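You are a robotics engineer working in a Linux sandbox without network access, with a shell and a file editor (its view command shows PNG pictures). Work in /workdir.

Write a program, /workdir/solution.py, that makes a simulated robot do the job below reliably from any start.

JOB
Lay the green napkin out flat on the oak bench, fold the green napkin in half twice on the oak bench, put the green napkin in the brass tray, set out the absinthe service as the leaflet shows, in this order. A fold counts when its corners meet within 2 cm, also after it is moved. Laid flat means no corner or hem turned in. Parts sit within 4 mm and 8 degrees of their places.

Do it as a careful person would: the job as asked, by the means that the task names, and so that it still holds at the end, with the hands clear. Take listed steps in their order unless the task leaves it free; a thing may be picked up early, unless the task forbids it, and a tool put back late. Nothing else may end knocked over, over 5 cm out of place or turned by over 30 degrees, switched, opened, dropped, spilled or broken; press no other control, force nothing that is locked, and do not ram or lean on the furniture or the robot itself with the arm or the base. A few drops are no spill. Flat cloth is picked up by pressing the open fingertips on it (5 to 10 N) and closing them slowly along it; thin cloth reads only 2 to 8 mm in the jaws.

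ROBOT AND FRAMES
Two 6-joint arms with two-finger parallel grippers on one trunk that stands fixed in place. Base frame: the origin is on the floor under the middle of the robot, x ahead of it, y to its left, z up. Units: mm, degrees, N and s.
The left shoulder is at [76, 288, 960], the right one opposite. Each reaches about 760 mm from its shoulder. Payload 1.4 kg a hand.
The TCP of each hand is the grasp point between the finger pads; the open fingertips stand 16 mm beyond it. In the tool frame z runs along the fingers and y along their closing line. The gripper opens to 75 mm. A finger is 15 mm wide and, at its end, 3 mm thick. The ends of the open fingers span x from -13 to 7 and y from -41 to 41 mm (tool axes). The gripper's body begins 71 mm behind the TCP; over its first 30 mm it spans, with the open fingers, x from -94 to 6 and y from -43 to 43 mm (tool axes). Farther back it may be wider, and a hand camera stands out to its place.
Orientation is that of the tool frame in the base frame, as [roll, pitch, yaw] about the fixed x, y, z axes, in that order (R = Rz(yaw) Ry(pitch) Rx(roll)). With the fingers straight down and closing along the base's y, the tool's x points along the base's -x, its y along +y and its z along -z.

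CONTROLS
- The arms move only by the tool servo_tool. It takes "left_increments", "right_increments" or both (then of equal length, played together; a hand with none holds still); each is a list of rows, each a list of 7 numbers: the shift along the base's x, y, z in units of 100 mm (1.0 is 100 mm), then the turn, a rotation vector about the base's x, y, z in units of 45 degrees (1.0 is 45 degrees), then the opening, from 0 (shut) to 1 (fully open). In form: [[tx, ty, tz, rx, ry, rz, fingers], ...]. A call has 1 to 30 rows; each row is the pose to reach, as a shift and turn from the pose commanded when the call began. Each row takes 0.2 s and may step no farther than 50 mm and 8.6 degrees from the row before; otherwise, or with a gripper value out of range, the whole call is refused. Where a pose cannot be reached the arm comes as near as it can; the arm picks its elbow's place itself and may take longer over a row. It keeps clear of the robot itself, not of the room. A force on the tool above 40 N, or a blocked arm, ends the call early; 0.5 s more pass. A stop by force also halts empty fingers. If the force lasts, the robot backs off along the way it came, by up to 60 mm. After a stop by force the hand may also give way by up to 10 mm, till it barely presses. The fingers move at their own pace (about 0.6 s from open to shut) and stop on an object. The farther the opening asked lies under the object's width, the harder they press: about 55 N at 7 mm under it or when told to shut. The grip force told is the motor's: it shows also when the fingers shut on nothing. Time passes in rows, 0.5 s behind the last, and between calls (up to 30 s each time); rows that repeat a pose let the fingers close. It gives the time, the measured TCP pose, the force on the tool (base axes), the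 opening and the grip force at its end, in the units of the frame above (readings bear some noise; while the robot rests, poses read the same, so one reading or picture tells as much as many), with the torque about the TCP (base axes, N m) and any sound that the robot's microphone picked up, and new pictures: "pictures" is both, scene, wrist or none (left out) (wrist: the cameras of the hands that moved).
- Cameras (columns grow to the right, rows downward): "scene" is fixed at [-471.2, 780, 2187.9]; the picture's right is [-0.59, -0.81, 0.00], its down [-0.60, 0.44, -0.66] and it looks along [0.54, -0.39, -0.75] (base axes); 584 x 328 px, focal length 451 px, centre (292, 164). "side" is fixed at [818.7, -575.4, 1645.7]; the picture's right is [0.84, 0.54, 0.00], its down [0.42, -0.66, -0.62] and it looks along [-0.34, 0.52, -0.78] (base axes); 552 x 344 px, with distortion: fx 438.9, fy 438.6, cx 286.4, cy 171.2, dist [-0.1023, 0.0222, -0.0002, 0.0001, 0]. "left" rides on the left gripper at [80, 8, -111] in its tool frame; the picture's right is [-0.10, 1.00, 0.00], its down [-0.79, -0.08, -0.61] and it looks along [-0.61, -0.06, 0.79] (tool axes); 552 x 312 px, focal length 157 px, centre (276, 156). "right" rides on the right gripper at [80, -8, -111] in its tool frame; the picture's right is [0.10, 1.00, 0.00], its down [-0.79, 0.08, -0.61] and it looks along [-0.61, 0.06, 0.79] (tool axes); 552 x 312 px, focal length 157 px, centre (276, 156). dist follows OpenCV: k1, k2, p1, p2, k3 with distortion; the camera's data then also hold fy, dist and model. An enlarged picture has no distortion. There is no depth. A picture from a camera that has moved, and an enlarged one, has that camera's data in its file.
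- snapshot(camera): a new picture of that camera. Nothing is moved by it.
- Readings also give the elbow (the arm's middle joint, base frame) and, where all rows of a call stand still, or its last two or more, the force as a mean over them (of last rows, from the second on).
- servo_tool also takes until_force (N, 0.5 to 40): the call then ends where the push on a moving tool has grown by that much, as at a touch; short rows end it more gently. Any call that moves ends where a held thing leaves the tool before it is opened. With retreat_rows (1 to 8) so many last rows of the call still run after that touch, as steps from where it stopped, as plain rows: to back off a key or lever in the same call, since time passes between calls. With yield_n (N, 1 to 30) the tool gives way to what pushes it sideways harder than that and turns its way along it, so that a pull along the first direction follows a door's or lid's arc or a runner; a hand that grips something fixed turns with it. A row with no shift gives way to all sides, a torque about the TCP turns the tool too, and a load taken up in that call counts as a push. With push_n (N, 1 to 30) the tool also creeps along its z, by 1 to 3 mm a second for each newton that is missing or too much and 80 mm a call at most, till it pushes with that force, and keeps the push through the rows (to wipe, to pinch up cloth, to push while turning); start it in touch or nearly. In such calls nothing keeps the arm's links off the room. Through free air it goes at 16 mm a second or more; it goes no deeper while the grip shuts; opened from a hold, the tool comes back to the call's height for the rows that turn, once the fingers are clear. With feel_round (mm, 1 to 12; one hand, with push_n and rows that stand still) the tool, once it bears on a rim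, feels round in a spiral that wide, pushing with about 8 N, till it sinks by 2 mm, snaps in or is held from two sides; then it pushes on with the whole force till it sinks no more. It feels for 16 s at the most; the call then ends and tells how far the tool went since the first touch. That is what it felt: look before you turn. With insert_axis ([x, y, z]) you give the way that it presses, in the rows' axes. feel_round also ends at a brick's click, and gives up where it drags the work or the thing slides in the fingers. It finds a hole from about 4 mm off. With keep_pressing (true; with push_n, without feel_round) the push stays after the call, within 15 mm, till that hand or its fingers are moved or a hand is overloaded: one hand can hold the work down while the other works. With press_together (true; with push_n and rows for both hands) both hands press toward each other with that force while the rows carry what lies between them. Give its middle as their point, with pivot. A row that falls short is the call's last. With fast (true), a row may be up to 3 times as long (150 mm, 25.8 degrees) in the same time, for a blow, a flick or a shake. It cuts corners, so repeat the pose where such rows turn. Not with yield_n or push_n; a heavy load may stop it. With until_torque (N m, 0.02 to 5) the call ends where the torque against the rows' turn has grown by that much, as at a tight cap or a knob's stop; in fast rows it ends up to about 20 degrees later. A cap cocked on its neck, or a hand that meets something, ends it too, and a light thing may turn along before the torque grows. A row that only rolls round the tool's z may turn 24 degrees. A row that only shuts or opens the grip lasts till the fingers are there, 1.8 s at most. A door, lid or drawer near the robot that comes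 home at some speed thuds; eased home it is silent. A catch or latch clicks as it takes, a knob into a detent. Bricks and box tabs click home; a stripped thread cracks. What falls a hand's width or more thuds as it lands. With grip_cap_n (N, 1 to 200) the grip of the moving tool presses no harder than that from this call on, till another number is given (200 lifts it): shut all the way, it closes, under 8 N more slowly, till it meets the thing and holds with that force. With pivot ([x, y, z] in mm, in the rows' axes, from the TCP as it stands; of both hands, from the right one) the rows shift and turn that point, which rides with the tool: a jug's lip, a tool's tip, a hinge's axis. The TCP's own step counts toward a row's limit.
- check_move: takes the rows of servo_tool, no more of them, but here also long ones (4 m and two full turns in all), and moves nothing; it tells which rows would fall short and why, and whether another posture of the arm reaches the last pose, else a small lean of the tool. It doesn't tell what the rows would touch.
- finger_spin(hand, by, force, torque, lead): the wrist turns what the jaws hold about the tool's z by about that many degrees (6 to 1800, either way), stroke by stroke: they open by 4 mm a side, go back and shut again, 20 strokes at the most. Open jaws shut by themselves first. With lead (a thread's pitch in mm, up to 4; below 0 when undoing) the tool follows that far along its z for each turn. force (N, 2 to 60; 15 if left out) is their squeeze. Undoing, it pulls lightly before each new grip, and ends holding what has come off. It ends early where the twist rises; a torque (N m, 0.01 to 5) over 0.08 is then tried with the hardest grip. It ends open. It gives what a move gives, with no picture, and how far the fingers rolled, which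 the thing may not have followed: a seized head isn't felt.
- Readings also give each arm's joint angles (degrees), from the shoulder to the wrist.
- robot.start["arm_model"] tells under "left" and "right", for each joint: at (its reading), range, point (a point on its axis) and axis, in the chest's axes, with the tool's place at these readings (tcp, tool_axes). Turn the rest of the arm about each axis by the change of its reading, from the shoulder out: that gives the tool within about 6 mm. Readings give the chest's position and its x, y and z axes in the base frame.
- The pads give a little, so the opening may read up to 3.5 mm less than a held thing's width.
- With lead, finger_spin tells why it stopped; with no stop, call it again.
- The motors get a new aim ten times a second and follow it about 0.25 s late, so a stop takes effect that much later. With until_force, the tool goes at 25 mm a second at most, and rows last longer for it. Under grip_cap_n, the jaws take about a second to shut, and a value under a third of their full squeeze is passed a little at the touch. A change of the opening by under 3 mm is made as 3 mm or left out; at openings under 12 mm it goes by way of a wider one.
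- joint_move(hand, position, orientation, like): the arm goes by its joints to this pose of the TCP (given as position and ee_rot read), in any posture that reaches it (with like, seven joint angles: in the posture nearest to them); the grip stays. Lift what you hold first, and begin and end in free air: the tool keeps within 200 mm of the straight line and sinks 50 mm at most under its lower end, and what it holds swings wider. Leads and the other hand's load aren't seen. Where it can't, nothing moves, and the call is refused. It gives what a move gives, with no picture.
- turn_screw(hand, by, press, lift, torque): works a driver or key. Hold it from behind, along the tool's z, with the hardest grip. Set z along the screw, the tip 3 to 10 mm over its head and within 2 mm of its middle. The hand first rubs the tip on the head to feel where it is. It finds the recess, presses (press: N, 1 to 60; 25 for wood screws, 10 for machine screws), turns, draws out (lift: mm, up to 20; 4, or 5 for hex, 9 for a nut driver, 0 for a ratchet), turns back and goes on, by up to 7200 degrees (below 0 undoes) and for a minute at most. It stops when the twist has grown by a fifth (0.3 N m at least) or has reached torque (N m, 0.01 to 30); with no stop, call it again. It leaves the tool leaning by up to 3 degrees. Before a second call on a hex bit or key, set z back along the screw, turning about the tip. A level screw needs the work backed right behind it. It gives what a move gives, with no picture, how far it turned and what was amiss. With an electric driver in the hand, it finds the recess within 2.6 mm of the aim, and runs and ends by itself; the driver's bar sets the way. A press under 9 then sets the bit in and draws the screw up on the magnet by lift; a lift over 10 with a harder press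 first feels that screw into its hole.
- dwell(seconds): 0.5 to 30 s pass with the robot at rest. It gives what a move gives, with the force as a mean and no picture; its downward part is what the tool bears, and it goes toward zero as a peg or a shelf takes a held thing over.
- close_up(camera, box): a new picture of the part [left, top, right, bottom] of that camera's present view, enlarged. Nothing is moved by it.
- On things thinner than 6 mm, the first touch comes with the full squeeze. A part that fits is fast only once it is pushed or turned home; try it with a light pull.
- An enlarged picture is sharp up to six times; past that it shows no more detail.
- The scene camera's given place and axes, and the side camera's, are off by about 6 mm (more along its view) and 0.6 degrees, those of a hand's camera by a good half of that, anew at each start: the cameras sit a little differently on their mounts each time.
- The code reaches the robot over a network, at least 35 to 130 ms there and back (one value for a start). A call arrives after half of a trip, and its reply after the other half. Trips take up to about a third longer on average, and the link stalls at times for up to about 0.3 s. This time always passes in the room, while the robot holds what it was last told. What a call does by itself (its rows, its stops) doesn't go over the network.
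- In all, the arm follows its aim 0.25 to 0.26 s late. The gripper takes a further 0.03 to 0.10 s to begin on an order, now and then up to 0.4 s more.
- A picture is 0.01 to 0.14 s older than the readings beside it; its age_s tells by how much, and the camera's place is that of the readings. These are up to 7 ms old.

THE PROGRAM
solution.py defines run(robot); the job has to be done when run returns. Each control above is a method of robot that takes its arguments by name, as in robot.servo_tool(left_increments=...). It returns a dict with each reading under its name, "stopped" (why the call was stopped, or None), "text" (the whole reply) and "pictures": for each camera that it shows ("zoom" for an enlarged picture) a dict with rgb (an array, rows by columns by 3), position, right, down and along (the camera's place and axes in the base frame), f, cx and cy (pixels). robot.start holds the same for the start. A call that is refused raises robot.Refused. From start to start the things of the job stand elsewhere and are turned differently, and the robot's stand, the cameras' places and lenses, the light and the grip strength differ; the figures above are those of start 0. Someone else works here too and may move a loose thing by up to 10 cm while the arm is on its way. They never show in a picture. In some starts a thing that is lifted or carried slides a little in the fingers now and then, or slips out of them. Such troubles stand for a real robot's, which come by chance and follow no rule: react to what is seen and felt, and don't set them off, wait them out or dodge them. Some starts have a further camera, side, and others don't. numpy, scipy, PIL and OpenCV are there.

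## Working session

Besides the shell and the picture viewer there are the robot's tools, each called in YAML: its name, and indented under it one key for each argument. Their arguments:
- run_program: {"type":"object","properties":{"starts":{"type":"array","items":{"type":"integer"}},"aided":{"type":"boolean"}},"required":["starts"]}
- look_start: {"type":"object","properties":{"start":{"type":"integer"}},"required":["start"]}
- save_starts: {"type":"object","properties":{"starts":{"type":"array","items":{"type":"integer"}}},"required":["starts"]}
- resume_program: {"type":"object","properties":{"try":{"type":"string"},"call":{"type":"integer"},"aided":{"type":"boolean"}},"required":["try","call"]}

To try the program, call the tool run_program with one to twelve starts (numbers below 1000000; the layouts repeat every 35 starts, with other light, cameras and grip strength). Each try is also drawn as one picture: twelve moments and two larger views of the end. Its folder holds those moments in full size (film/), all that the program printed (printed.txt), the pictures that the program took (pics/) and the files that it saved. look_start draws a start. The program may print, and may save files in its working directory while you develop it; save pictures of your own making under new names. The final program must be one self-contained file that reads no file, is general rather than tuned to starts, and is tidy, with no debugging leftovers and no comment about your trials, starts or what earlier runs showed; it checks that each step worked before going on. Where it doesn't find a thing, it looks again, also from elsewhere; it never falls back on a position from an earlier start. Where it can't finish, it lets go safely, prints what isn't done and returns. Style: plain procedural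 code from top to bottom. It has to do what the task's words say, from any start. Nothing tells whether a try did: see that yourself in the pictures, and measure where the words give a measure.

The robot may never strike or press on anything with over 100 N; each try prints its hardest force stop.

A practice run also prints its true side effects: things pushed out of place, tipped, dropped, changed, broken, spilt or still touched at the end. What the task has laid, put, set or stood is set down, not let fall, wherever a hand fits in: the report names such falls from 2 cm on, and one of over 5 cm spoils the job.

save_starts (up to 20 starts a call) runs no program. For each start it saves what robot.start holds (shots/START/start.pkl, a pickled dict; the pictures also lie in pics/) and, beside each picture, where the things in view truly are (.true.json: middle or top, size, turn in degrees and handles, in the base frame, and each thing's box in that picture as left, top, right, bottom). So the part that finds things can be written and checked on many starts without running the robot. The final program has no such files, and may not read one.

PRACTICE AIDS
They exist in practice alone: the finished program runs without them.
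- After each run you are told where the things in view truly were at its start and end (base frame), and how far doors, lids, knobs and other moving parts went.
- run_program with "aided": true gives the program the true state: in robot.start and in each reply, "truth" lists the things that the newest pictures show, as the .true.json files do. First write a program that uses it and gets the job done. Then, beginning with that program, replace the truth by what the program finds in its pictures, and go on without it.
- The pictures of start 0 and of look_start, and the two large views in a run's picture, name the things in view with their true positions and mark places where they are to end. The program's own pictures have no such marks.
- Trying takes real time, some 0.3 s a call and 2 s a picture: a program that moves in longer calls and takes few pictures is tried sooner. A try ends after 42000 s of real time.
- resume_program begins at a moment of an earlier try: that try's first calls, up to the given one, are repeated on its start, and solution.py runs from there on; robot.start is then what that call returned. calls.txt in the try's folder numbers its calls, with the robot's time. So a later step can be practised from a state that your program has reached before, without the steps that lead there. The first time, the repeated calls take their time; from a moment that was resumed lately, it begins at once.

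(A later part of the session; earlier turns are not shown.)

View /workdir/view/z.png

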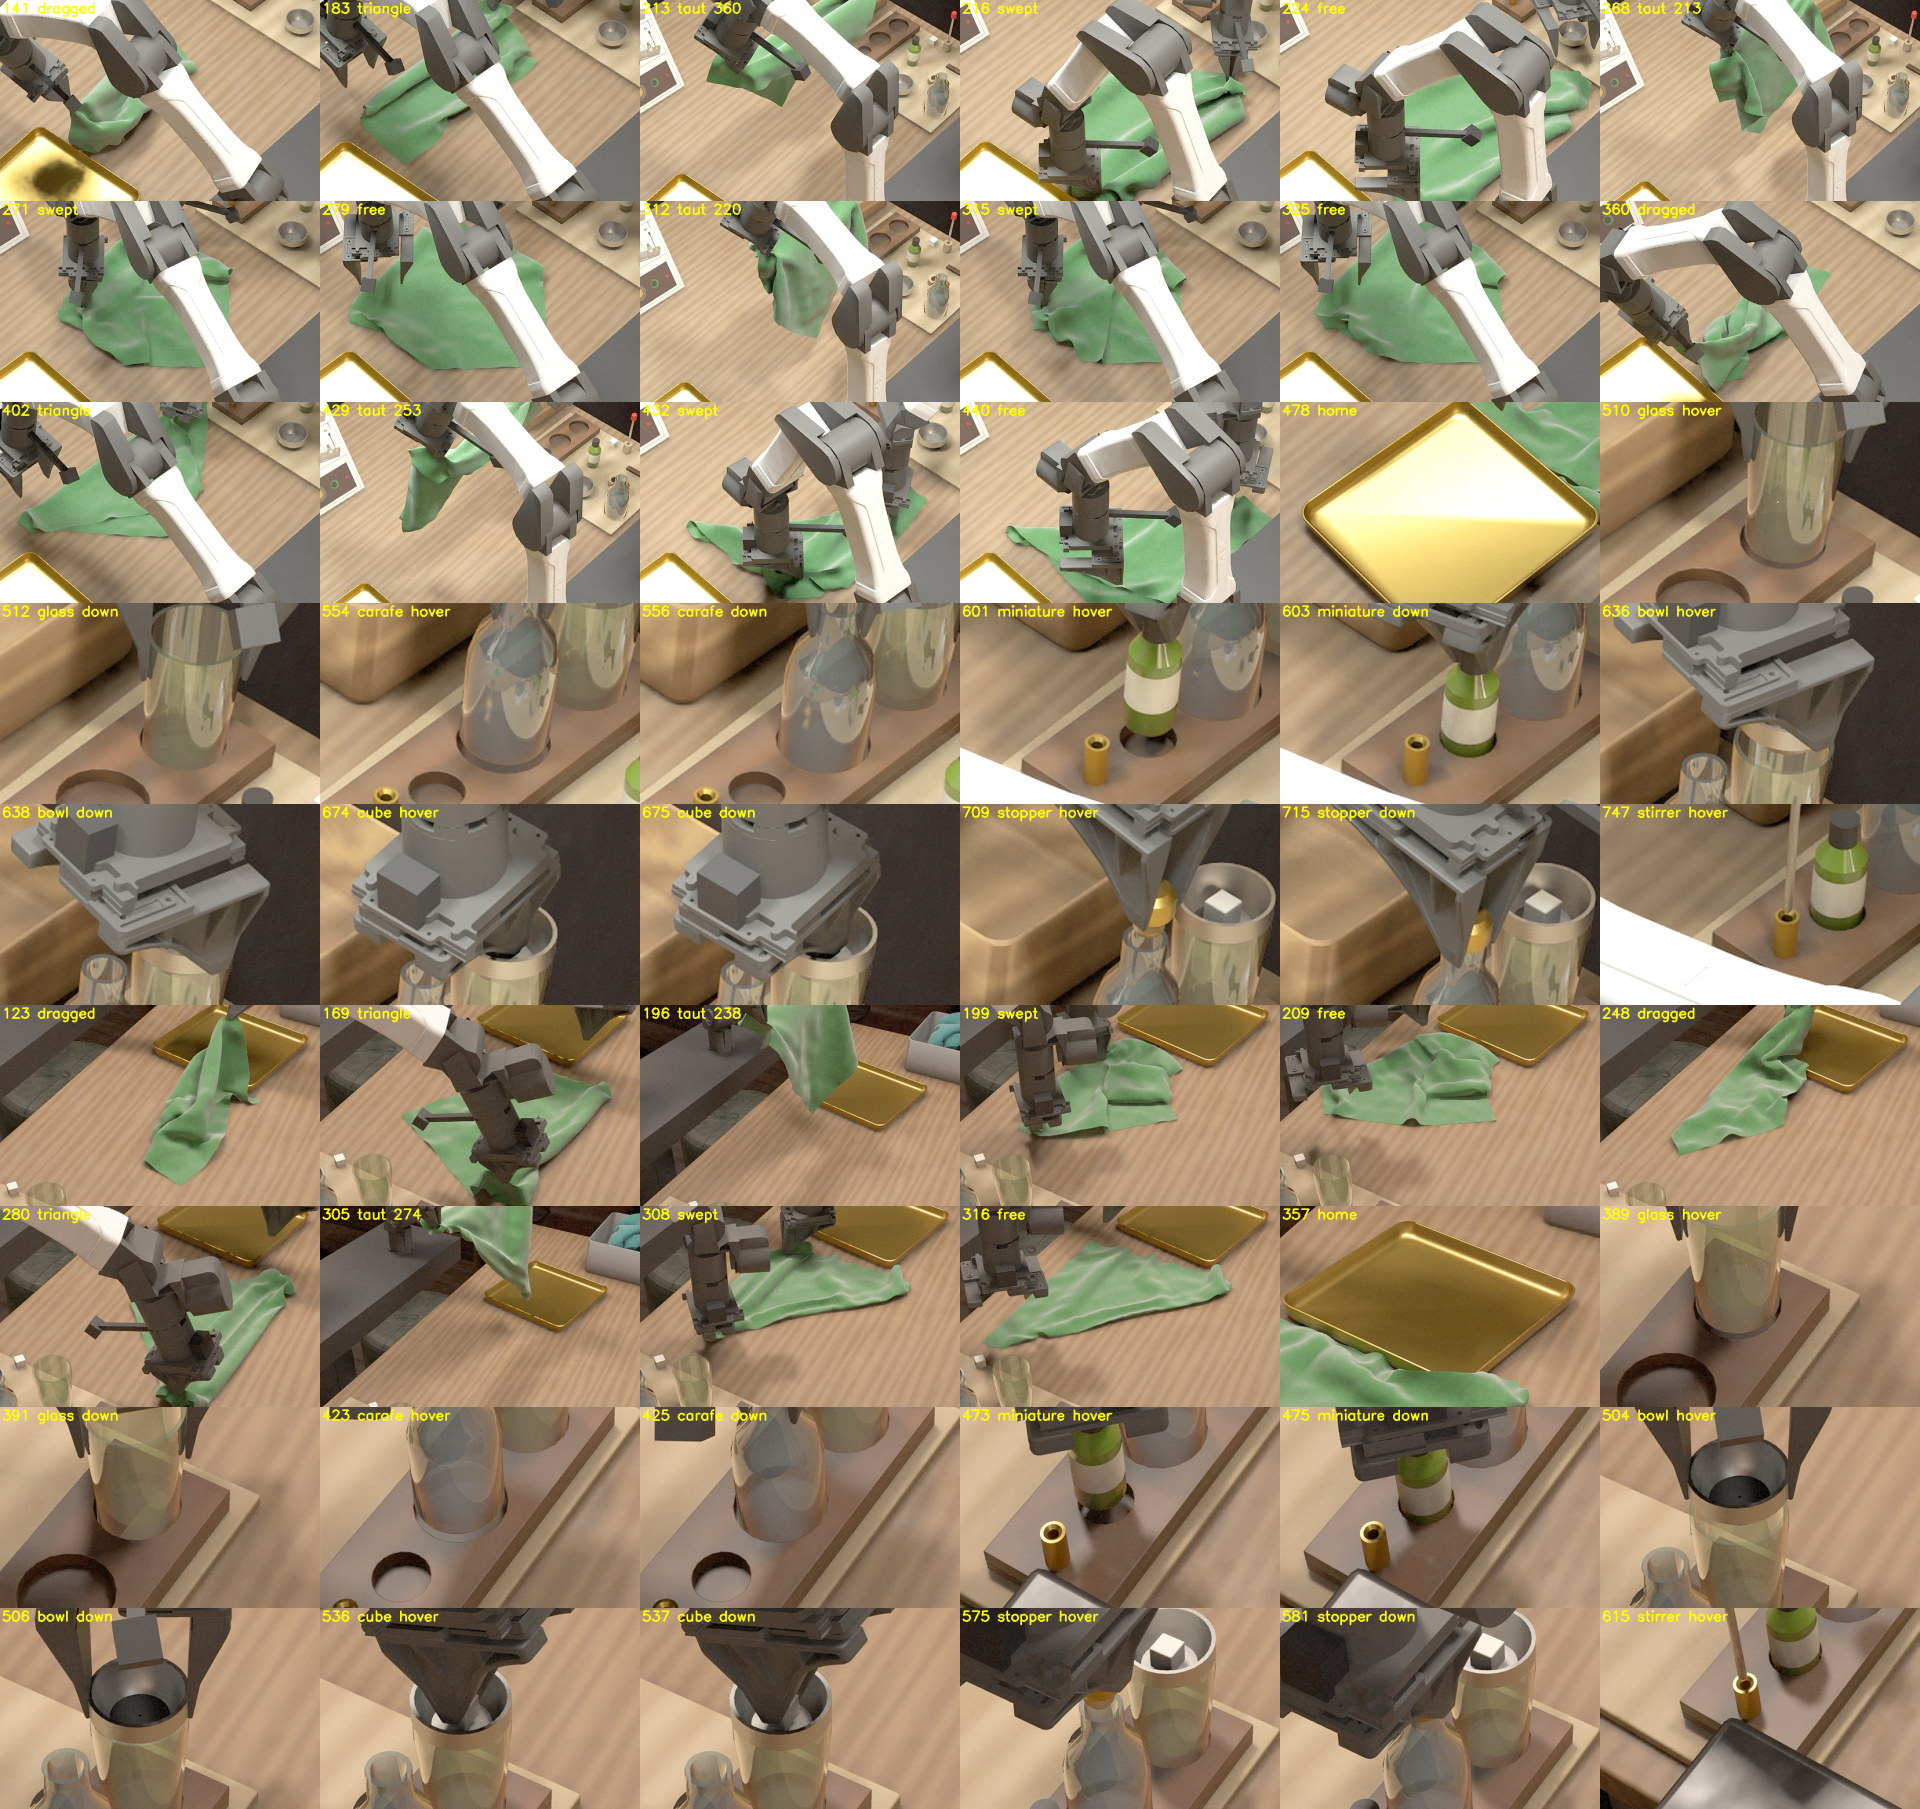

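```bash
cd /workdir/dev; wc -l src/*; cat src/25_see_cloth.py src/30_cloth.py
```

```text
    65 src/00_head.py
   304 src/10_arm.py
   158 src/15_plan.py
   266 src/20_cam.py
    73 src/22_scene.py
   121 src/25_see_cloth.py
   502 src/30_cloth.py
   284 src/35_fold.py
   231 src/40_see_parts.py
   153 src/45_find_parts.py
   369 src/50_parts.py
    70 src/60_run.py
  2596 total


# ---------------------------------------------------------------- seeing cloth

NAPKIN = 375.0
BLUNT = 10.0


def shows_cloth(view, points):
    return sample(tones(blur(view["rgb"], 0.7))[..., 1], project(view, points), -1) > JOB["bench"][view["hand"]][1] + 0.33


def signed_distance(mask):
    inside, outside = (cv2.distanceTransform(part.astype(np.uint8), cv2.DIST_L2, 5) for part in (mask, ~mask))
    return np.where(mask, inside - 0.5, 0.5 - outside)


def outline(views, low=(150, -260), high=(800, 700)):
    """The napkin's outline on the bench, a point to a millimetre, counter-clockwise, and how far the views disagree there.

    Where an edge lies flat they agree, but for one from which a fold hides it; where it is not seen twice the disagreement counts as large.
    """
    grid = level_grid(low, high, 1.0, BENCH + 1)
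    green = np.array([ndimage.binary_fill_holes(shows_cloth(view, grid)) for view in views])
    visible = np.array([seen(view, grid) for view in views])
    mask = ndimage.binary_opening((green | ~visible).all(0) & visible.any(0), iterations=2)
    contours, _ = cv2.findContours(mask.astype(np.uint8), cv2.RETR_EXTERNAL, cv2.CHAIN_APPROX_NONE)
    if not contours or max(map(cv2.contourArea, contours)) < 1500:
        return None
    cells = max(contours, key=cv2.contourArea)[:, 0, ::-1]
    cells = cells[::-1] if cv2.contourArea(cells.astype(np.int32), True) < 0 else cells
    points = ndimage.gaussian_filter1d(grid[tuple(cells.T)], 1.5, axis=0, mode="wrap")
    beyond = np.array([signed_distance(g | ~v)[tuple(cells.T)] for g, v in zip(green, visible)])
    counts = np.array([signed_distance(v)[tuple(cells.T)] for v in visible]) > beyond + 2
    ranked = np.sort(np.where(counts, beyond, 0), 0)
    gaps = np.select([counts.sum(0) > 2, counts.sum(0) > 1], [np.minimum(ranked[-1], 2 * ranked[-2] + 5), ranked[-1]], 30)
    outward = np.cross(unit(np.roll(points, -5, 0) - np.roll(points, 5, 0)), Z)
    points += outward * ndimage.gaussian_filter1d(np.minimum(ranked.sum(0) / np.maximum(counts.sum(0), 1), 2.5), 4, mode="wrap")[:, None]
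    way = np.r_[0, np.cumsum(length(np.diff(points, axis=0)))]
    table = np.stack([np.interp(np.arange(way[-1]), way, column) for column in np.c_[points, gaps].T], 1)
    return table[:, :3], table[:, 3]


def area(points):
    return cv2.contourArea(points[:, :2].astype(np.float32))


def fit_line(points):
    """The middle of these points, their direction from first to last, and how far they stray from that line."""
    middle = points.mean(0)
    way = np.linalg.svd(points - middle, full_matrices=False)[2][0]
    return middle, way * np.sign(way @ (points[-1] - points[0])), np.cross(way, points - middle)[:, 2].std()


def crossing(one, other):
    (a, u), (b, v) = one[:2], other[:2]
    return a + u * np.cross(b - a, v)[2] / np.cross(u, v)[2]


def farthest(points, way):
    """The tip of an outline towards this heading, with what its rounding has taken off."""
    return points[np.argmax(points @ along(way))] + 2 * along(way)


def flat_corners(shape):
    """The right-angled corners of an outline, the flattest first.

    Each has its tip, the heading of its bisector, a fault that is small for a true corner, and whether its tip is whole.
    """
    points, gaps = shape
    count = len(points)
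    before, after = unit(points - np.roll(points, 25, 0)), unit(np.roll(points, -25, 0) - points)
    bend = np.degrees(np.arctan2(np.cross(before, after)[:, 2], (before * after).sum(1)))
    corners = []
    for k in np.nonzero((bend > 45) & (bend == ndimage.maximum_filter1d(bend, 51, mode="wrap")))[0]:
        sides = [(k + way * np.arange(min(300, count // 2))) % count for way in (1, -1)]
        lines = [fit_line(points[side[10:60]]) for side in sides]
        angle = np.degrees(np.arccos(lines[0][1] @ lines[1][1]))
        if not 50 < angle < 130:
            continue
        tip = crossing(*lines)
        runs = [np.argmax(np.r_[(abs(np.cross(line[1], points[side] - line[0])[:, 2]) > 4 + 0.08 * np.arange(len(side)))[20:] | (gaps[side] > 12)[20:], True]) + 20
                for side, line in zip(sides, lines)]
        raised = [np.median(gaps[side[:60]]) for side in sides]
        fault = abs(angle - 90) / 8 + max(raised) / 2.5 + (lines[0][2] + lines[1][2]) / 2 + length(points[k] - tip) / 8 + max(0, 80 - min(runs)) / 20
        inward, sharp = heading(lines[0][1] + lines[1][1]), abs(angle - 90) < 25 and length(points - tip).min() < 11
        corners.append(dict(tip=farthest(points[length(points - tip) < 30], inward + 180) if sharp else tip, inward=inward, fault=fault, sharp=sharp))
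    return sorted(corners, key=lambda corner: corner["fault"])


def corner_at(shape, point):
    """The flat corner at this point of an outline, or else the blunt end that stands for it."""
    near = shape[0][length(shape[0] - point) < 110]
    inward = heading(near.mean(0) - point)
    blunt = dict(tip=point + 8 * along(inward), inward=inward, fault=BLUNT, sharp=False)
    return next((corner for corner in flat_corners(shape) if (corner["sharp"] or corner["fault"] < BLUNT) and length(corner["tip"] - point) < 30), blunt)


def bounding_corners(shape):
    """The corners of the least rectangle round an outline, counter-clockwise."""
    box = cv2.boxPoints(cv2.minAreaRect(shape[0][:, :2].astype(np.float32)))
    return np.array([at_height(point, BENCH + 1) for point in (box if cv2.contourArea(box, True) > 0 else box[::-1])])


def four_corners(shape):
    """The corners of an outline that is nearly a rectangle, counter-clockwise."""
    tips = [corner["tip"] for corner in flat_corners(shape)]
    return np.array([min([tip for tip in tips if length(tip - corner) < 35] or [corner], key=lambda tip: length(tip - corner))
                     for corner in bounding_corners(shape)])


def edge_distance(view, point, way, asides, near, far):
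    """How far from a point the cloth's straight edge lies that way, judged on lines so far to its left; NaN if it is not seen."""
    steps = np.arange(near, far, 0.5)
    points = at_height(point, BENCH + 1) + np.asarray(asides)[:, None, None] * np.cross(Z, way) + steps[:, None] * way
    green, visible = shows_cloth(view, points), seen(view, points)
    edges = ndimage.binary_erosion(visible, np.ones((1, 9)))[:, 1:] & green[:, :-1] & ~ndimage.binary_closing(green, np.ones((1, 7)))[:, 1:]
    found = edges.any(1)
    if found.sum() < 4:
        return np.nan
    return theilslopes(steps[edges.argmax(1)][found], np.asarray(asides)[found], method="joint")[1]


# ---------------------------------------------------------------- handling cloth

def stances(plans):
    """Tool axes for each hand, with level fingertips, and their cost.

    A plan is the place on the bench, the headings allowed for the closing line, the best one first,
    and a place that the hand is to get to later with the turn about the upright that it will have made there.
    """
    options = {}
    for hand, (place, lines, later, spin) in plans.items():
        choices = [(touching(place, axes, 0), axes, abs(lean) / 2 + abs(wrap(line - lines[0], 180)))
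                   for line in lines for quarter in (90, -90) for lean in range(-36, 37, 6)
                   for axes in [pointing(line + quarter, lean)]]
        costs = np.array([cost + strain(hand, *pose, alone=len(plans) > 1) + max(0, abs(yaw_of(hand, pose) + spin - heading(later - SHOULDER[hand])) - 105)
                          for *pose, cost in choices])
        best = np.argsort(costs)[:30]
        options[hand] = [choices[k][1] for k in best], costs[best], np.array([balls(hand, *choices[k][:2]) for k in best])
    if len(options) == 1:
        return {hand: axes[0] for hand, (axes, _, _) in options.items()}, min(costs)
    (one, one_cost, a), (other, other_cost, b) = options.values()
    a, b = a[:, None, :, None], b[None, :, None]
    room = (length(a[..., :3] - b[..., :3]) - a[..., 3] - b[..., 3]).min((2, 3))
    costs = one_cost[:, None] + other_cost + 3 * np.maximum(0, 15 - room)
    i, j = np.unravel_index(costs.argmin(), costs.shape)
    return dict(zip(options, (one[i], other[j]))), costs[i, j]


def touching(place, axes, opening):
    """The tool's place at which its fingertips, their middle over `place`, meet the bench."""
    tips = np.array([[x, y, 16] for x in (-9, 5) for y in (-opening / 2, opening / 2)]) @ axes.T
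    return at_height(place - tips[tips[:, 2] < tips[:, 2].min() + 4].mean(0) * [1, 1, 0], BENCH - tips[:, 2].min())


def set_down(poses, force, margin=6):
    """Lowers the fingertips from over these poses onto the bench, anew where they land aside, and presses them on it."""
    aims, astray = {hand: place for hand, (place, _) in poses.items()}, list(poses)
    for _ in range(3):
        glide({hand: (aims[hand] + 15 * Z, poses[hand][1]) for hand in astray}, free=False)
        raise_by(astray, -12, 5, free=False)
        misses = {hand: (tool(hand)[0] - poses[hand][0]) * [1, 1, 0] for hand in astray}
        astray = [hand for hand, miss in misses.items() if abs(miss @ poses[hand][1][:, 1]) > margin]
        if not astray:
            break
        for hand in astray:
            aims[hand] = aims[hand] - 0.7 * misses[hand]
    raise_by(poses, -3, push=-force * Z, free=False)


def work_fingers(ways, opening):
    """Slowly opens or shuts the pressed fingers, while each hand goes its way along the bench. The last 13 mm go in one step."""
    goals = {hand: (ARM[hand]["aim"][0] + way, ARM[hand]["aim"][1]) for hand, way in ways.items()}
    for _ in range(3):
        count = 1 + int(max(abs(ARM[hand]["opening"] - opening) for hand in ways) / 5)
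        paths = {hand: [joints(hand, *pose) for pose in line(ARM[hand]["aim"], goals[hand], 35, count)] for hand in ways}
        grips = {hand: np.linspace(ARM[hand]["grip"], opening, count + 1)[1:] for hand in ways}
        reply = send({hand: orders_for(hand, path) for hand, path in paths.items()},
                     {hand: np.where(grip < 13, 13 * (opening > 0), grip) for hand, grip in grips.items()})
        if not reply["stopped"]:
            break
    for hand in ways:
        ARM[hand]["aim"] = goals[hand]


def ruck(poses, force, margin=6):
    """Presses the open fingertips on the cloth at these poses and draws it up between them."""
    set_down(poses, force, margin)
    work_fingers({hand: 0 * Z for hand in poses}, 15)


def ease_off(hands, height):
    raise_by(hands, 2, push=0 * Z, free=False)
    raise_by(hands, height - 2, free=False)


def grip_ruck(hands):
    """Lifts the fingertips off the bench and grips the cloth between them, gently at first, then hard."""
    ease_off(hands, 4)
    for cap in (6, 20, 200):
        set_fingers(list(hands), 0, grip_cap_n=cap)
    for hand in [hand for hand in hands if ARM[hand]["opening"] > 5 and JOB["reply"][hand + "_gripper_force"] < 35]:
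        log('   snap', hand, ARM[hand]['opening'])  #dev
        set_fingers(hand, ARM[hand]["opening"] + 5)
        set_fingers(hand, 0)
    raise_by(hands, 8, free=False)


def pinch(grips, width=50, force=3):
    """Pinches up the cloth with one hand or both. A grip is the place between the open fingertips and the tool's axes."""
    poses = {hand: (touching(place, axes, width), axes) for hand, (place, axes) in grips.items()}
    travel({hand: raised(hand, pose, BENCH + 100) for hand, pose in poses.items()}, grip=width)
    for extra in (0, 3):
        ruck(poses, force + extra)
        grip_ruck(poses)
        poses = {hand: pose for hand, pose in poses.items() if not holds(hand)}
        if not poses:
            break
        set_fingers(list(poses), width)
    raise_by(grips, 20, free=False)
    return not poses


def fingertips(hand):
    place, axes = tool(hand)
    return place + axes @ [-2, 0, 16]


def span():
    return length(tool("left")[0] - tool("right")[0])


def holds(hand):
    return 0.5 < ARM[hand]["opening"] < 20 and JOB["reply"][hand + "_gripper_force"] > 6


def course(start, stops):
    """The hands' poses on the way through stops, each giving every hand a place and the axes wished for, and the highest cost on it."""
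    wished, poses, worst = start, [start], 0
    for stop in stops:
        count = max(1 + int(max(length(stop[hand][0] - wished[hand][0]) / 80, length(turn_of(stop[hand][1] @ wished[hand][1].T)) / 30)) for hand in stop)
        for wishes in zip(*(line(wished[hand], stop[hand], 0, count) for hand in stop)):
            found, cost = easiest(dict(zip(stop, wishes)), poses[-1])
            poses, worst = poses + [found], max(worst, cost)
        wished = stop
    return poses, worst


def carry(stops, step=30):
    """Takes the hands together through stops, each giving every hand a place and the axes wished for."""
    poses, cost = course({hand: ARM[hand]["aim"] for hand in stops[0]}, stops)
    log('   carry cost', round(cost, 1)) if cost > 10 else None  #dev
    paths = {hand: [] for hand in stops[0]}
    for start, end in zip(poses, poses[1:]):
        count = max(len(line(start[hand], end[hand], step)) for hand in paths)
        for hand in paths:
            paths[hand] += line(start[hand], end[hand], step, count)
    return follow(paths, free=False)


def facing(hand, way):
    """Upright axes at which the finger on the side of the cloth's body stands towards this heading, as far as the wrist turns."""
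    return pointing(np.clip(yaw_of(hand) + wrap(way - 90 * ARM[hand]["inner"] - yaw_of(hand)), -120, 120))


def pair(x, z, apart, way=90):
    """A stop for both hands side by side over the lane, the cloth's body turned so far from straight ahead towards the other hand."""
    return {hand: (np.array([x, JOB["lane"] + side * apart / 2, z]), facing(hand, -side * way)) for hand, side in SIDE.items()}


def stretch(x, z, apart, most=500):
    """Draws the hands apart till the cloth is taut between them. Returns its length there."""
    for apart in np.arange(apart + 25, most + 25, 25):
        carry([pair(x, z, apart, 70)])
        if apart - span() > 10:
            break
    return span()


def inside(corner, least):
    """The first spot on a corner's bisector, at least so far from its tip, at which there is room for a finger."""
    spots, posts = corner["tip"] + np.outer(least + np.arange(0, 90, 5), along(corner["inward"])), np.array(JOB["posts"])
    free = (spots[:, 0] > max(JOB["front"] + 12, 222)) & ((cdist(spots[:, :2], posts[:, :2]) - posts[:, 2]).min(1) > 20)
    return spots[free.argmax()]


def corner_grips(corners, way, width=50):
    """Grips a little inside these corners, so that their tips are not creased, and their cost. `way` is as for `pair`, where the cloth will be laid."""
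    spots = {hand: inside(corner, width - 25) + width / 2 * along(corner["inward"]) for hand, corner in corners.items()}
< truncated lines 305-382 >
..._corners(shape)
    short, sides = cdist(tips, shape[0]).min(1), length(tips - np.roll(tips, 1, 0))
    log('   flat?', round(area(shape[0]) / NAPKIN ** 2, 3), tips[:, :2].round().tolist(), short.round(), sides.round(), [round(c['fault']) for c in dents(shape, tips)])  #dev
    return (area(shape[0]) > 0.94 * NAPKIN ** 2 and short.max() < 11 and abs(sides - NAPKIN).max() < 14
            and max(dent["fault"] for dent in dents(shape, tips)) < 11)


def put_down():
    """Lays what the hands hold of the napkin down along the lane and lets go of it."""
    hands = [hand for hand in SIDE if holds(hand) and ARM[hand]["aim"][0][2] > 830]
    for hand in SIDE.keys() - hands:
        set_fingers(hand, 60)
        raise_by([hand], max(1, 880 - ARM[hand]["aim"][0][2]))
        stand_back(hand)
    if hands:
        stops = [pair(x, z, min(span(), 300) if len(hands) == 2 else 100) for x, z in ((330, 1000), (540, 790))]
        carry([{hand: stop[hand] for hand in hands} for stop in stops])
        set_fingers(hands, 60)
        raise_by(hands, 70)


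def lay_out(back):
    """Stretches the napkin between two neighbouring corners and lays it out, trailing to the far side (`back` 1) or the near one (-1).

    Its hem meets the bench at a shallow slope, so that it is swept out and not tucked under; so do the held corners, the other way.
    """
    carry([pair(400, 1000, 240, 70), pair(400, 1130, 240, 70)])
    apart = stretch(400, 1130, 230) - 6
    spy(f'taut {apart:.0f}', (400, JOB['lane'], 900), 330)  #dev
    if not all(map(holds, SIDE)):
        return put_down()
    start = np.clip(JOB["front"] + 455, 640, 655) if back > 0 else max(JOB["front"] + 20, 215)
    carry([pair(start - back * way, z, apart - narrow, 90 - back * spin) for way, z, narrow, spin in
           ((0, 1110, 0, 20), (15, 1075, 0, 20), (115, 1032, 0, 25), (310, 815, 0, 45), (262, 768, 50, 45), (320, 765, 0, 45))], 20)
    spy('swept', (420, JOB['lane'], 760), 290)  #dev
    let_go({hand: ARM[hand]["aim"][0] for hand in SIDE})


def trailing_corner(hand, middle, half, way, fits):
    """The corner of the napkin that this hand sees round there and whose tip fits, else its end that way; None if there is neither."""
    views, corner = [], None
    for count in (3, 2):
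        views += inspect(hand, square_round(middle, half), count)
        shape = outline(views)
        ends = [point for point in shape[0] if fits(point)] if shape else []
        if not ends:
            half += 70
            continue
        log('   corners', [(c['tip'][:2].round().tolist(), round(c['inward']), round(float(c['fault']), 1)) for c in flat_corners(shape)[:4]])  #dev
        corner = next((corner for corner in flat_corners(shape) if corner["fault"] < 7 and fits(corner["tip"])), corner_at(shape, farthest(np.array(ends), way)))
        if corner["fault"] < 6:
            break
        middle, half = corner["tip"] + 30 * along(corner["inward"]), 90
    return corner


def take_trailing(hand, corner):
    """Pinches the napkin at a corner, which is looked at anew if the hold fails. Tells whether it is held."""
    for last in (False, False, True):
        if corner is None or take_corners({hand: corner}) or last:
            return corner is not None and holds(hand)
        tip = corner["tip"]
        corner = trailing_corner(hand, tip, 110, corner["inward"] + 180, lambda point: length(point - tip) < 110)


def take_heap(shape, side):
    """Takes the crumpled napkin into the left hand by its end towards the heading `side`, by its upper folds alone if that can be."""
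    middle = shape[0].mean(0)
    end = shape[0][np.argmax((shape[0] - middle) @ along(side))]
    inward = heading(middle - end)
    place = end + 30 * along(inward)
    axes = stances({"left": (place, inward + np.array([0, 20, -20]), place, 0)})[0]["left"]
    ARM["left"]["inner"] = np.sign(axes[:, 1] @ along(inward))
    travel({"left": (touching(place, axes, 50) + 110 * Z, axes)}, grip=50)
    for farther, height in ((0, 15), (12, 12), (4, 7)):
        move("left", *(touching(place + farther * along(inward), axes, 50) + up * Z for up in (55, height)), step=20, grip=50, free=False)
        set_fingers("left", 0, rows=2)
        log('   bite', ARM['left']['opening'], holds('left'))  #dev
        raise_by(["left"], 40)
        if holds("left"):
            return True
    return pinch({"left": (place + 15 * along(inward), axes)}, 60, 4)


def trail_out(foot, path):
    """Takes the left hand over the napkin's foot and on to the left, by a path of ways and heights. Returns the corner that trails, or None."""
    axes = facing("left", -90)
    stand_back("right")
    carry([{"left": (at_height(foot + way * Y, z), turn(-25 * X * (z < 950)) @ axes)} for way, z in path], 25)
    spy('dragged', (400, JOB['lane'] + 50, 780), 290); mark('dragged')  #dev
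    if not holds("left"):
        return None
    return trailing_corner("right", foot + 70 * Y, 140, -90, lambda tip: tip[1] < min(fingertips("left")[1] - 190, 150))


def open_heap(shape, side, first=None):
    """Gets two neighbouring corners of the crumpled napkin into the hands. Tells whether it did.

    Drawn out by a corner, or else by its end towards the heading `side`, it ends in a corner; stretched between these two holds, it ends in another.
    """
    lane, corner = JOB["lane"], None
    stand_back("right")
    first = first or next((corner for corner in flat_corners(shape) if corner["fault"] < 5 and corner_grips({"left": corner}, 90)[1] < 60), None)
    if not (take_corners({"left": first}, 90) if first else take_heap(shape, side)):
        return False
    if not first:
        corner = trail_out(shape[0][shape[0][:, 1].argmin()] - 30 * X, ((150, 1000), (340, 890)))
    if holds("left") and not (corner and corner["fault"] < 7):
        touch = 1200 if first else 1140
        corner = trail_out(np.array([380, min(lane - 140, 0), 0]), ((190, 1000), (140, 1220), (0, 1220), (15, touch + 15), (145, touch - 50), (touch - 800, 880)))
    if not take_trailing("right", corner):
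        return False
    carry([pair(380, 1080, 280)])
    apart = stretch(380, 1080, 280) - 15
    nap(f'taut {apart:.0f}')  #dev
    if not all(map(holds, SIDE)):
        return False
    near = max(JOB["front"] + 80, 255)
    carry([pair(near + way, z, apart) for way, z in ((0, 1080), (10, 1035), (140, 970), (295, 790))], 25)
    set_fingers("left", 60)
    raise_by(["left"], 90)
    spy('triangle', (420, lane, 760), 290); mark('triangle')  #dev
    if corner["fault"] >= BLUNT and not corner["sharp"]:
        return False
    corner = trailing_corner("left", (near + 70, lane - 50), 150, 180, lambda tip: tip[0] < near + 200 and 170 < length(tip - fingertips("right")) < 350)
    return take_trailing("left", corner) and holds("right")


def flat_pairs(shape):
    """Neighbouring corners for the two hands, each pair with the side to which the cloth lies from them and with its fault."""
    corners = [corner for corner in flat_corners(shape) if corner["fault"] < 6.5] + (napkin_ends(shape) if area(shape[0]) > 0.6 * NAPKIN ** 2 else [])
    pairs = []
    for left, right in ((left, right) for left in corners for right in corners):
        hem = left["tip"] - right["tip"]
        back = np.sign(along(left["inward"])[0])
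        if (length(hem) > 260 and abs(heading(hem) - 90) < 40 and abs(wrap(left["inward"] - heading(hem) + 180 - 45 * back)) < 30
                and abs(wrap(right["inward"] - heading(hem) + 45 * back)) < 30):
            cost = corner_grips({"left": left, "right": right}, 90 - 45 * back)[1]
            pairs += [({"left": left, "right": right}, back, max(left["fault"], right["fault"]) + cost / 25)] if cost < 150 else []
    return pairs


def dragging(hand, spots):
    """The easiest tool axes for the shut fingertips on and over these spots of the bench, and their cost."""
    out = heading(spots[0] - SHOULDER[hand])
    options = [(pointing(out + spin, lean, out + aside), lean / 2 + abs(spin) / 20)
               for spin in range(-105, 106, 35) for lean in (0, 12, 22, 32, 40, 46) for aside in (0, -35, 35)[:1 + lean]]
    costs = [cost + max(strain(hand, touching(spot, axes, 0) + up * Z, axes, alone=True) for spot in spots for up in (0, 50)) for axes, cost in options]
    return options[np.argmin(costs)][0], min(costs)


def press_on(spots, ways, backs, forces):
    """Comes down from behind these spots of the napkin and presses the shut fingers on them, ready to go their ways. Tells whether the arms can."""
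    found = {hand: dragging(hand, [spots[hand], spots[hand] + backs[hand], spots[hand] + ways[hand]]) for hand in SIDE}
    axes = {hand: axes for hand, (axes, _) in found.items()}
    log('   stroke', *[f"{found[h][1]:.0f} {ways[h][:2].round()} " + desc(h, at_height(spots[h], 751), axes[h]) for h in axes])  #dev
    places = {hand: touching(spots[hand], axes[hand], 0) for hand in SIDE}
    if max(cost for _, cost in found.values()) > 90 or clearance({hand: (places[hand] + backs[hand], axes[hand]) for hand in SIDE}) < 0:
        return False
    travel({hand: (places[hand] + backs[hand] + 60 * Z, axes[hand]) for hand in SIDE}, grip=0)
    glide({hand: (places[hand] + backs[hand] + 12 * Z, axes[hand]) for hand in SIDE}, free=False)
    glide({hand: (places[hand] + 5 * Z, axes[hand]) for hand in SIDE}, 10, free=False)
    for force in set(forces.values()):
        raise_by([hand for hand in SIDE if forces[hand] == force], -5, push=-force * Z, free=False)
    return True


def stroke(corners, goals):
    """Draws two opposite corners or hems of the napkin to their goals, and no farther apart: a hard pull would raise a ridge."""
    ways = {hand: (goals[hand] - corners[hand]["tip"]) * [1, 1, 0] for hand in SIDE}
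    backs = {hand: 25 * along(corner["inward"]) for hand, corner in corners.items()}
    if not any(press_on({hand: inside(corner, deeper + (20 if corner["sharp"] else 35)) for hand, corner in corners.items()}, ways, backs, dict.fromkeys(SIDE, 3))
               for deeper in (0, 25)):
        return
    way = unit(goals["left"] - goals["right"])
    wanted = length(tool("left")[0] + ways["left"] - tool("right")[0] - ways["right"])
    shift(ways, 7, free=False)
    lack = np.inf
    while 2 < wanted - span() < 0.45 * lack:
        lack = min(wanted - span(), 25)
        shift({hand: side * lack / 2 * way for hand, side in SIDE.items()}, 4, free=False)
        log('   pulled', round(lack), round(wanted - span()))  #dev
    ease_off(SIDE, 50)


def wipe(corners, hand):
    """Holds the napkin down at one of two opposite corners or hems while this hand wipes outward over the other, to turn back what lies on top."""
    out, depth = -along(corners[hand]["inward"]), 85
    spots = {own: inside(corner, depth if own == hand or not corner["sharp"] else 40) for own, corner in corners.items()}
    ways = {own: (own == hand) * (depth + 35) * out for own in SIDE}
    if press_on(spots, ways, dict.fromkeys(SIDE, 0 * Z), {hand: 1.5, other_hand(hand): 6}):
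        shift({hand: ways[hand]}, 8, free=False)
        ease_off(SIDE, 50)


def square_for(tips, middle):
    """Where the napkin's four corners are to be: as near to these tips as can be with its middle about there."""
    bearings = np.array([-135, -45, 45, 135])
    spin = np.clip(np.mean(wrap(heading((tips - tips.mean(0)).T) - bearings)), -3, 3)
    return np.clip(tips.mean(0), middle - (0, 8, 0), middle + (18, 12, 0)) + NAPKIN / 2 ** 0.5 * along(bearings + spin)


def smooth_out(shape, middle):
    """Draws the ridges out of the open napkin and the napkin to about this middle, by its diagonals and its hems. Returns its outline."""
    done, wiped = [], []
    for count, least in enumerate((0.66, 0.72, 0.8, 0.86, 0.9, 0.92, 0.92)):
        ends = napkin_ends(shape)
        tips = np.array([end["tip"] for end in ends])
        goals = square_for(tips, middle)
        lacks = {pair: NAPKIN * 2 ** 0.5 - length(tips[pair[0]] - tips[pair[1]]) for pair in ((2, 0), (3, 1))}
        log('   lacks', np.round(list(lacks.values())), [int(e['sharp']) for e in ends], length(goals - tips).round())  #dev
        if area(shape[0]) < least * NAPKIN ** 2 or lies_flat(shape) and max(lacks.values()) < 4 + count and length(goals - tips).max() < 20:
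            break
        blunt = [k for k, end in enumerate(ends) if not end["sharp"]]
        whole = [pair for pair in lacks if not set(pair) & set(blunt) and (not blunt or pair not in done)]
        hems = dict(zip(SIDE, dents(shape, tips)[2::-2]))
        if not blunt and len(done) % 3 == 2 and max(hem["fault"] for hem in hems.values()) >= BLUNT:
            stroke(hems, {hand: hem["tip"] - hem["fault"] * along(hem["inward"]) for hand, hem in hems.items()})
            done.append(None)
        elif whole:
            pair = max(whole, key=lambda pair: lacks[pair] + length(goals - tips)[list(pair)].max() / 4 - 15 * done[-2:].count(pair) ** 2 / 4)
            stroke({hand: ends[k] for hand, k in zip(SIDE, pair)}, dict(zip(SIDE, goals[list(pair)])))
            done.append(pair)
        elif set(blunt) - set(wiped) and area(shape[0]) > 0.88 * area(bounding_corners(shape)):
            k = max(set(blunt) - set(wiped))
            wipe({"left": ends[2 + k % 2], "right": ends[k % 2]}, "left" if k > 1 else "right")
            wiped.append(k)
            say('wipe', end=' ')  #dev
        else:
            break
        corners_(spy('stroked', (420, JOB['lane'], 760), 290)); say(JOB['robot'].truth['green napkin']['lies_open'], end=' ')  #dev
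        shape = find_napkin(middle, 210)
    return shape


def spread_napkin(shape, first=None):
    """Lays the napkin of this outline out flat in the lane, by the corner `first` if one is given. Returns its outline then."""
    middle, used = np.array([max(JOB["front"] + 215, 430), JOB["lane"], BENCH]), []
    for side in (60, 90, 40, 110, 60, 90, 40, 110, None):
        shape = smooth_out(shape, middle)
        if lies_flat(shape):
            return shape
        if time.time() - T0 > JOB['limit']: side = None  #dev
        if side is None:
            raise Unfinished("the napkin does not lie flat")
        corners, back, _ = min(flat_pairs(shape), key=lambda option: option[2] + 3 * used.count(option[1]), default=(None, 1, 0))
        if area(shape[0]) < 0.56 * NAPKIN ** 2 and (first or len(used) > 1):
            corners, back = None, 1
        used = used + [back] if corners else [1]
        log('== pass', side, 'pair' if corners else 'heap', back, _)  #dev
        if take_corners(corners, 90 - 45 * back) if corners else open_heap(shape, side, first):
            lay_out(back)
        else:
            put_down()
        t = spy('free', (420, JOB['lane'], 760), 290); corners_(t); mark('free'); say('pair' if corners else 'heap', back, JOB['robot'].truth['green napkin']['lies_open'], end=' ')  #dev
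        shape, first = find_napkin(middle, 220), None
```

```bash
cd /workdir/dev; sed -n 168,255p src/30_cloth.py; cat src/60_run.py; cat m_all.py
```

```text
    """Grips a little inside these corners, so that their tips are not creased, and their cost. `way` is as for `pair`, where the cloth will be laid."""
    spots = {hand: inside(corner, width - 25) + width / 2 * along(corner["inward"]) for hand, corner in corners.items()}
    axes, cost = stances({hand: (spots[hand], corner["inward"] + np.array([0, -10, 10]), np.array([400, JOB["lane"] + 150 * SIDE[hand], 0]),
                                 wrap(-way * SIDE[hand] - corner["inward"])) for hand, corner in corners.items()})
    return {hand: (spots[hand], axes[hand]) for hand in corners}, cost


def take_corners(corners, way=45, width=50):
    """Pinches the cloth at flat corners. Tells whether all are held."""
    grips, cost = corner_grips(corners, way, width)
    log('   take', round(cost), *[desc(h, at_height(p, 751), a) for h, (p, a) in grips.items()])  #dev
    for hand, corner in corners.items():
        ARM[hand]["inner"] = np.sign(grips[hand][1][:, 1] @ along(corner["inward"]))
    return cost < 150 and pinch(grips, width)


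def let_go(places, width=70):
    """Sets the held cloth down at these places and strokes the pinched ridges out flat with the opening fingers."""
    inward = {hand: heading(ARM[hand]["inner"] * ARM[hand]["aim"][1][:, 1]) for hand in places}
    poses = {}
    for hand, place in places.items():
        options = [pointing(inward[hand] - 90 * ARM[hand]["inner"] + spin, lean) for spin in (0, -15, 15, -30, 30) for lean in range(-36, 37, 6)]
        end = at_height(place, BENCH + 16) - width / 2 * along(inward[hand])
        axes = min(options, key=lambda axes: strain(hand, end, axes) + length(turn_of(axes @ ARM[hand]["aim"][1].T)) / 2)
        poses[hand] = touching(place, axes, 0), axes
    glide({hand: (place + 22 * Z, axes) for hand, (place, axes) in poses.items()}, 20, free=False)
    set_down(poses, 2.5)
    work_fingers({hand: -ARM[hand]["inner"] * axes[:, 1] * width / 2 for hand, (_, axes) in poses.items()}, width)
    ease_off(places, 90)


def survey(middle, half=200):
    """The napkin's outline, each quarter of this square seen from two sides."""
    views = []
    for hand, side in SIDE.items():
        stand_back(other_hand(hand))
        for ahead in (-1, 1) if half > 170 else (0,):
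            views += inspect(hand, square_round(middle + np.array([ahead, side, 0]) * half / 2 * abs(ahead), half * (1 - 0.35 * abs(ahead))), 2, 25, 350)
    return outline(views)


# ---------------------------------------------------------------- spreading the napkin

def find_napkin(middle, half):
    """The napkin's outline; where it reaches beyond the square that is looked at, it is looked at anew."""
    for _ in range(3):
        shape = survey(middle, half)
        if shape is None:
            middle, half = np.array([430, JOB["lane"], BENCH]), 280
            continue
        low, high = shape[0].min(0), shape[0].max(0)
        if max((middle - low)[:2].max(), (high - middle)[:2].max()) < half + 25:
            break
        middle, half = (low + high) / 2, max(160, (high - low).max() / 2 + 25)
    if shape is None:
        raise Unfinished("the napkin is not to be seen")
    return shape


def napkin_ends(shape):
    """The four corners of the nearly open napkin: near right, far right, far left, near left."""
    points = bounding_corners(shape)
    points = np.roll(points, -np.argmin(points @ [1, 1, 0]), 0)
    return [corner_at(shape, shape[0][np.argmin(length(shape[0] - point))]) for point in points]


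def dents(shape, tips):
    """For each hem between these corners: the point of its outline that lies farthest in, the heading inward, and how far in that is."""
    found = []
    for start, end in zip(tips, np.roll(tips, -1, 0)):
        inward = np.cross(Z, unit(end - start))
        hem = shape[0][length(shape[0] - (start + end) / 2) < NAPKIN / 3]
        depths = np.r_[(hem - start) @ inward, 0]
        found.append(dict(tip=np.r_[hem, [(start + end) / 2]][depths.argmax()], inward=heading(inward), fault=depths.max(), sharp=False))
    return found


def lies_flat(shape):
    """Tells whether this outline is that of the whole napkin, with no corner or hem turned in."""
    tips = four_corners(shape)
    short, sides = cdist(tips, shape[0]).min(1), length(tips - np.roll(tips, 1, 0))
    log('   flat?', round(area(shape[0]) / NAPKIN ** 2, 3), tips[:, :2].round().tolist(), short.round(), sides.round(), [round(c['fault']) for c in dents(shape, tips)])  #dev
    return (area(shape[0]) > 0.94 * NAPKIN ** 2 and short.max() < 11 and abs(sides - NAPKIN).max() < 14
            and max(dent["fault"] for dent in dents(shape, tips)) < 11)


def put_down():
    """Lays what the hands hold of the napkin down along the lane and lets go of it."""


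# ---------------------------------------------------------------- the job

def get_bearings():
    """Calibrates the arms and notes where the things on the bench are."""
    views = calibrate()
    learn_bench(views)
    for v, w in zip(views, VIEWS): w['play'] = v['play']  #dev
    heap, own = outline(views, high=(800, 500)), [view for view in views if view["hand"] == "right"]
    JOB.update(front=front_edge(views), others=pale_posts(views), things={}, seated=[], tray=find_tray(views)[:2],
               heap=heap[0].mean(0) if heap else at_height(SHOULDER["left"] + 350 * X, BENCH))
    note("board", find_board(own)[0])
    stand_back("left")
    take_stock(own)


def make_room():
    """Chooses the lane in which the napkin is handled and slides the tray out of it."""
    JOB["lane"] = max(JOB["things"]["board"][0][1] + 373, JOB["things"]["plank"][0][1] + 355)
    stand_back(*SIDE)
    JOB["home"] = JOB["tray"] = see_tray(JOB["tray"][0])
    slide_tray(parking_place(*JOB["home"]))


def stow_napkin():
    make_room()
    mark('parked')  #dev
    put_in_tray(fold_napkin(JOB["heap"]))


def return_tray():
    if "home" in JOB:
        JOB["tray"] = see_tray(JOB["tray"][0])
        slide_tray(JOB["home"][0])


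def set_out_service():
    for name in SEATS:
        set_out(name)


def withdraw():
    """Lowers whatever is still held till it is borne, lets go of it and takes the hands out of the way."""
    for hand, arm in ARM.items():
        if arm["opening"] > 0.5 and JOB["reply"][hand + "_gripper_force"] > 6:
            raise_by([hand], min(-1, BENCH + 30 - arm["aim"][0][2]), 10, free=False, until_force=12)
            set_fingers(hand, min(FULL_OPENING, arm["opening"] + 20))
        raise_by([hand], max(1, HIGH - arm["aim"][0][2]), grip_cap_n=200)
    stand_back(*SIDE)


def attempt(step, what):
    """Takes a step of the job and says so if it fails. Tells whether it is done."""
    try:
        step()
        return True
    except (Unfinished, JOB["robot"].Refused) as trouble:
        print(f"Not done: {what} ({trouble}).")
        return False


def run(robot):
    wake(robot)
    if not attempt(get_bearings, "the whole job"):
        return
    for step, what in ((clear_bench, "clearing the bench"), (stow_napkin, "spreading, folding and putting away the napkin"),
                       (return_tray, "sliding the tray back"), (set_out_service, "setting out the service")):
        attempt(step, what)
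        attempt(withdraw, "taking the hands out of the way")
def main(robot):
    wake(robot); JOB['side'] = 'side' in robot.start['pictures']; JOB['fixed'] = robot.log[0][3]; JOB['limit'] = 1900
    get_bearings(); mark('cal')
    for step in (clear_bench, stow_napkin, return_tray, set_out_service):
        try: step()
        except (Unfinished, robot.Refused) as e: say('NOT', step.__name__, e, end='; ')
        except Exception: log(traceback.format_exc()); say(traceback.format_exc()[-200:])
        withdraw(); mark(step.__name__)
        if step is return_tray: say('HOME', spread(spy('home', JOB['home'][0], 180)), end='; ')
    spy_('end', JOB['things']['plank'][0], 200); log('FINAL', *[n[:4] + true_miss(n) for n in SEATS]); say('seated', len(JOB['seated']))
```

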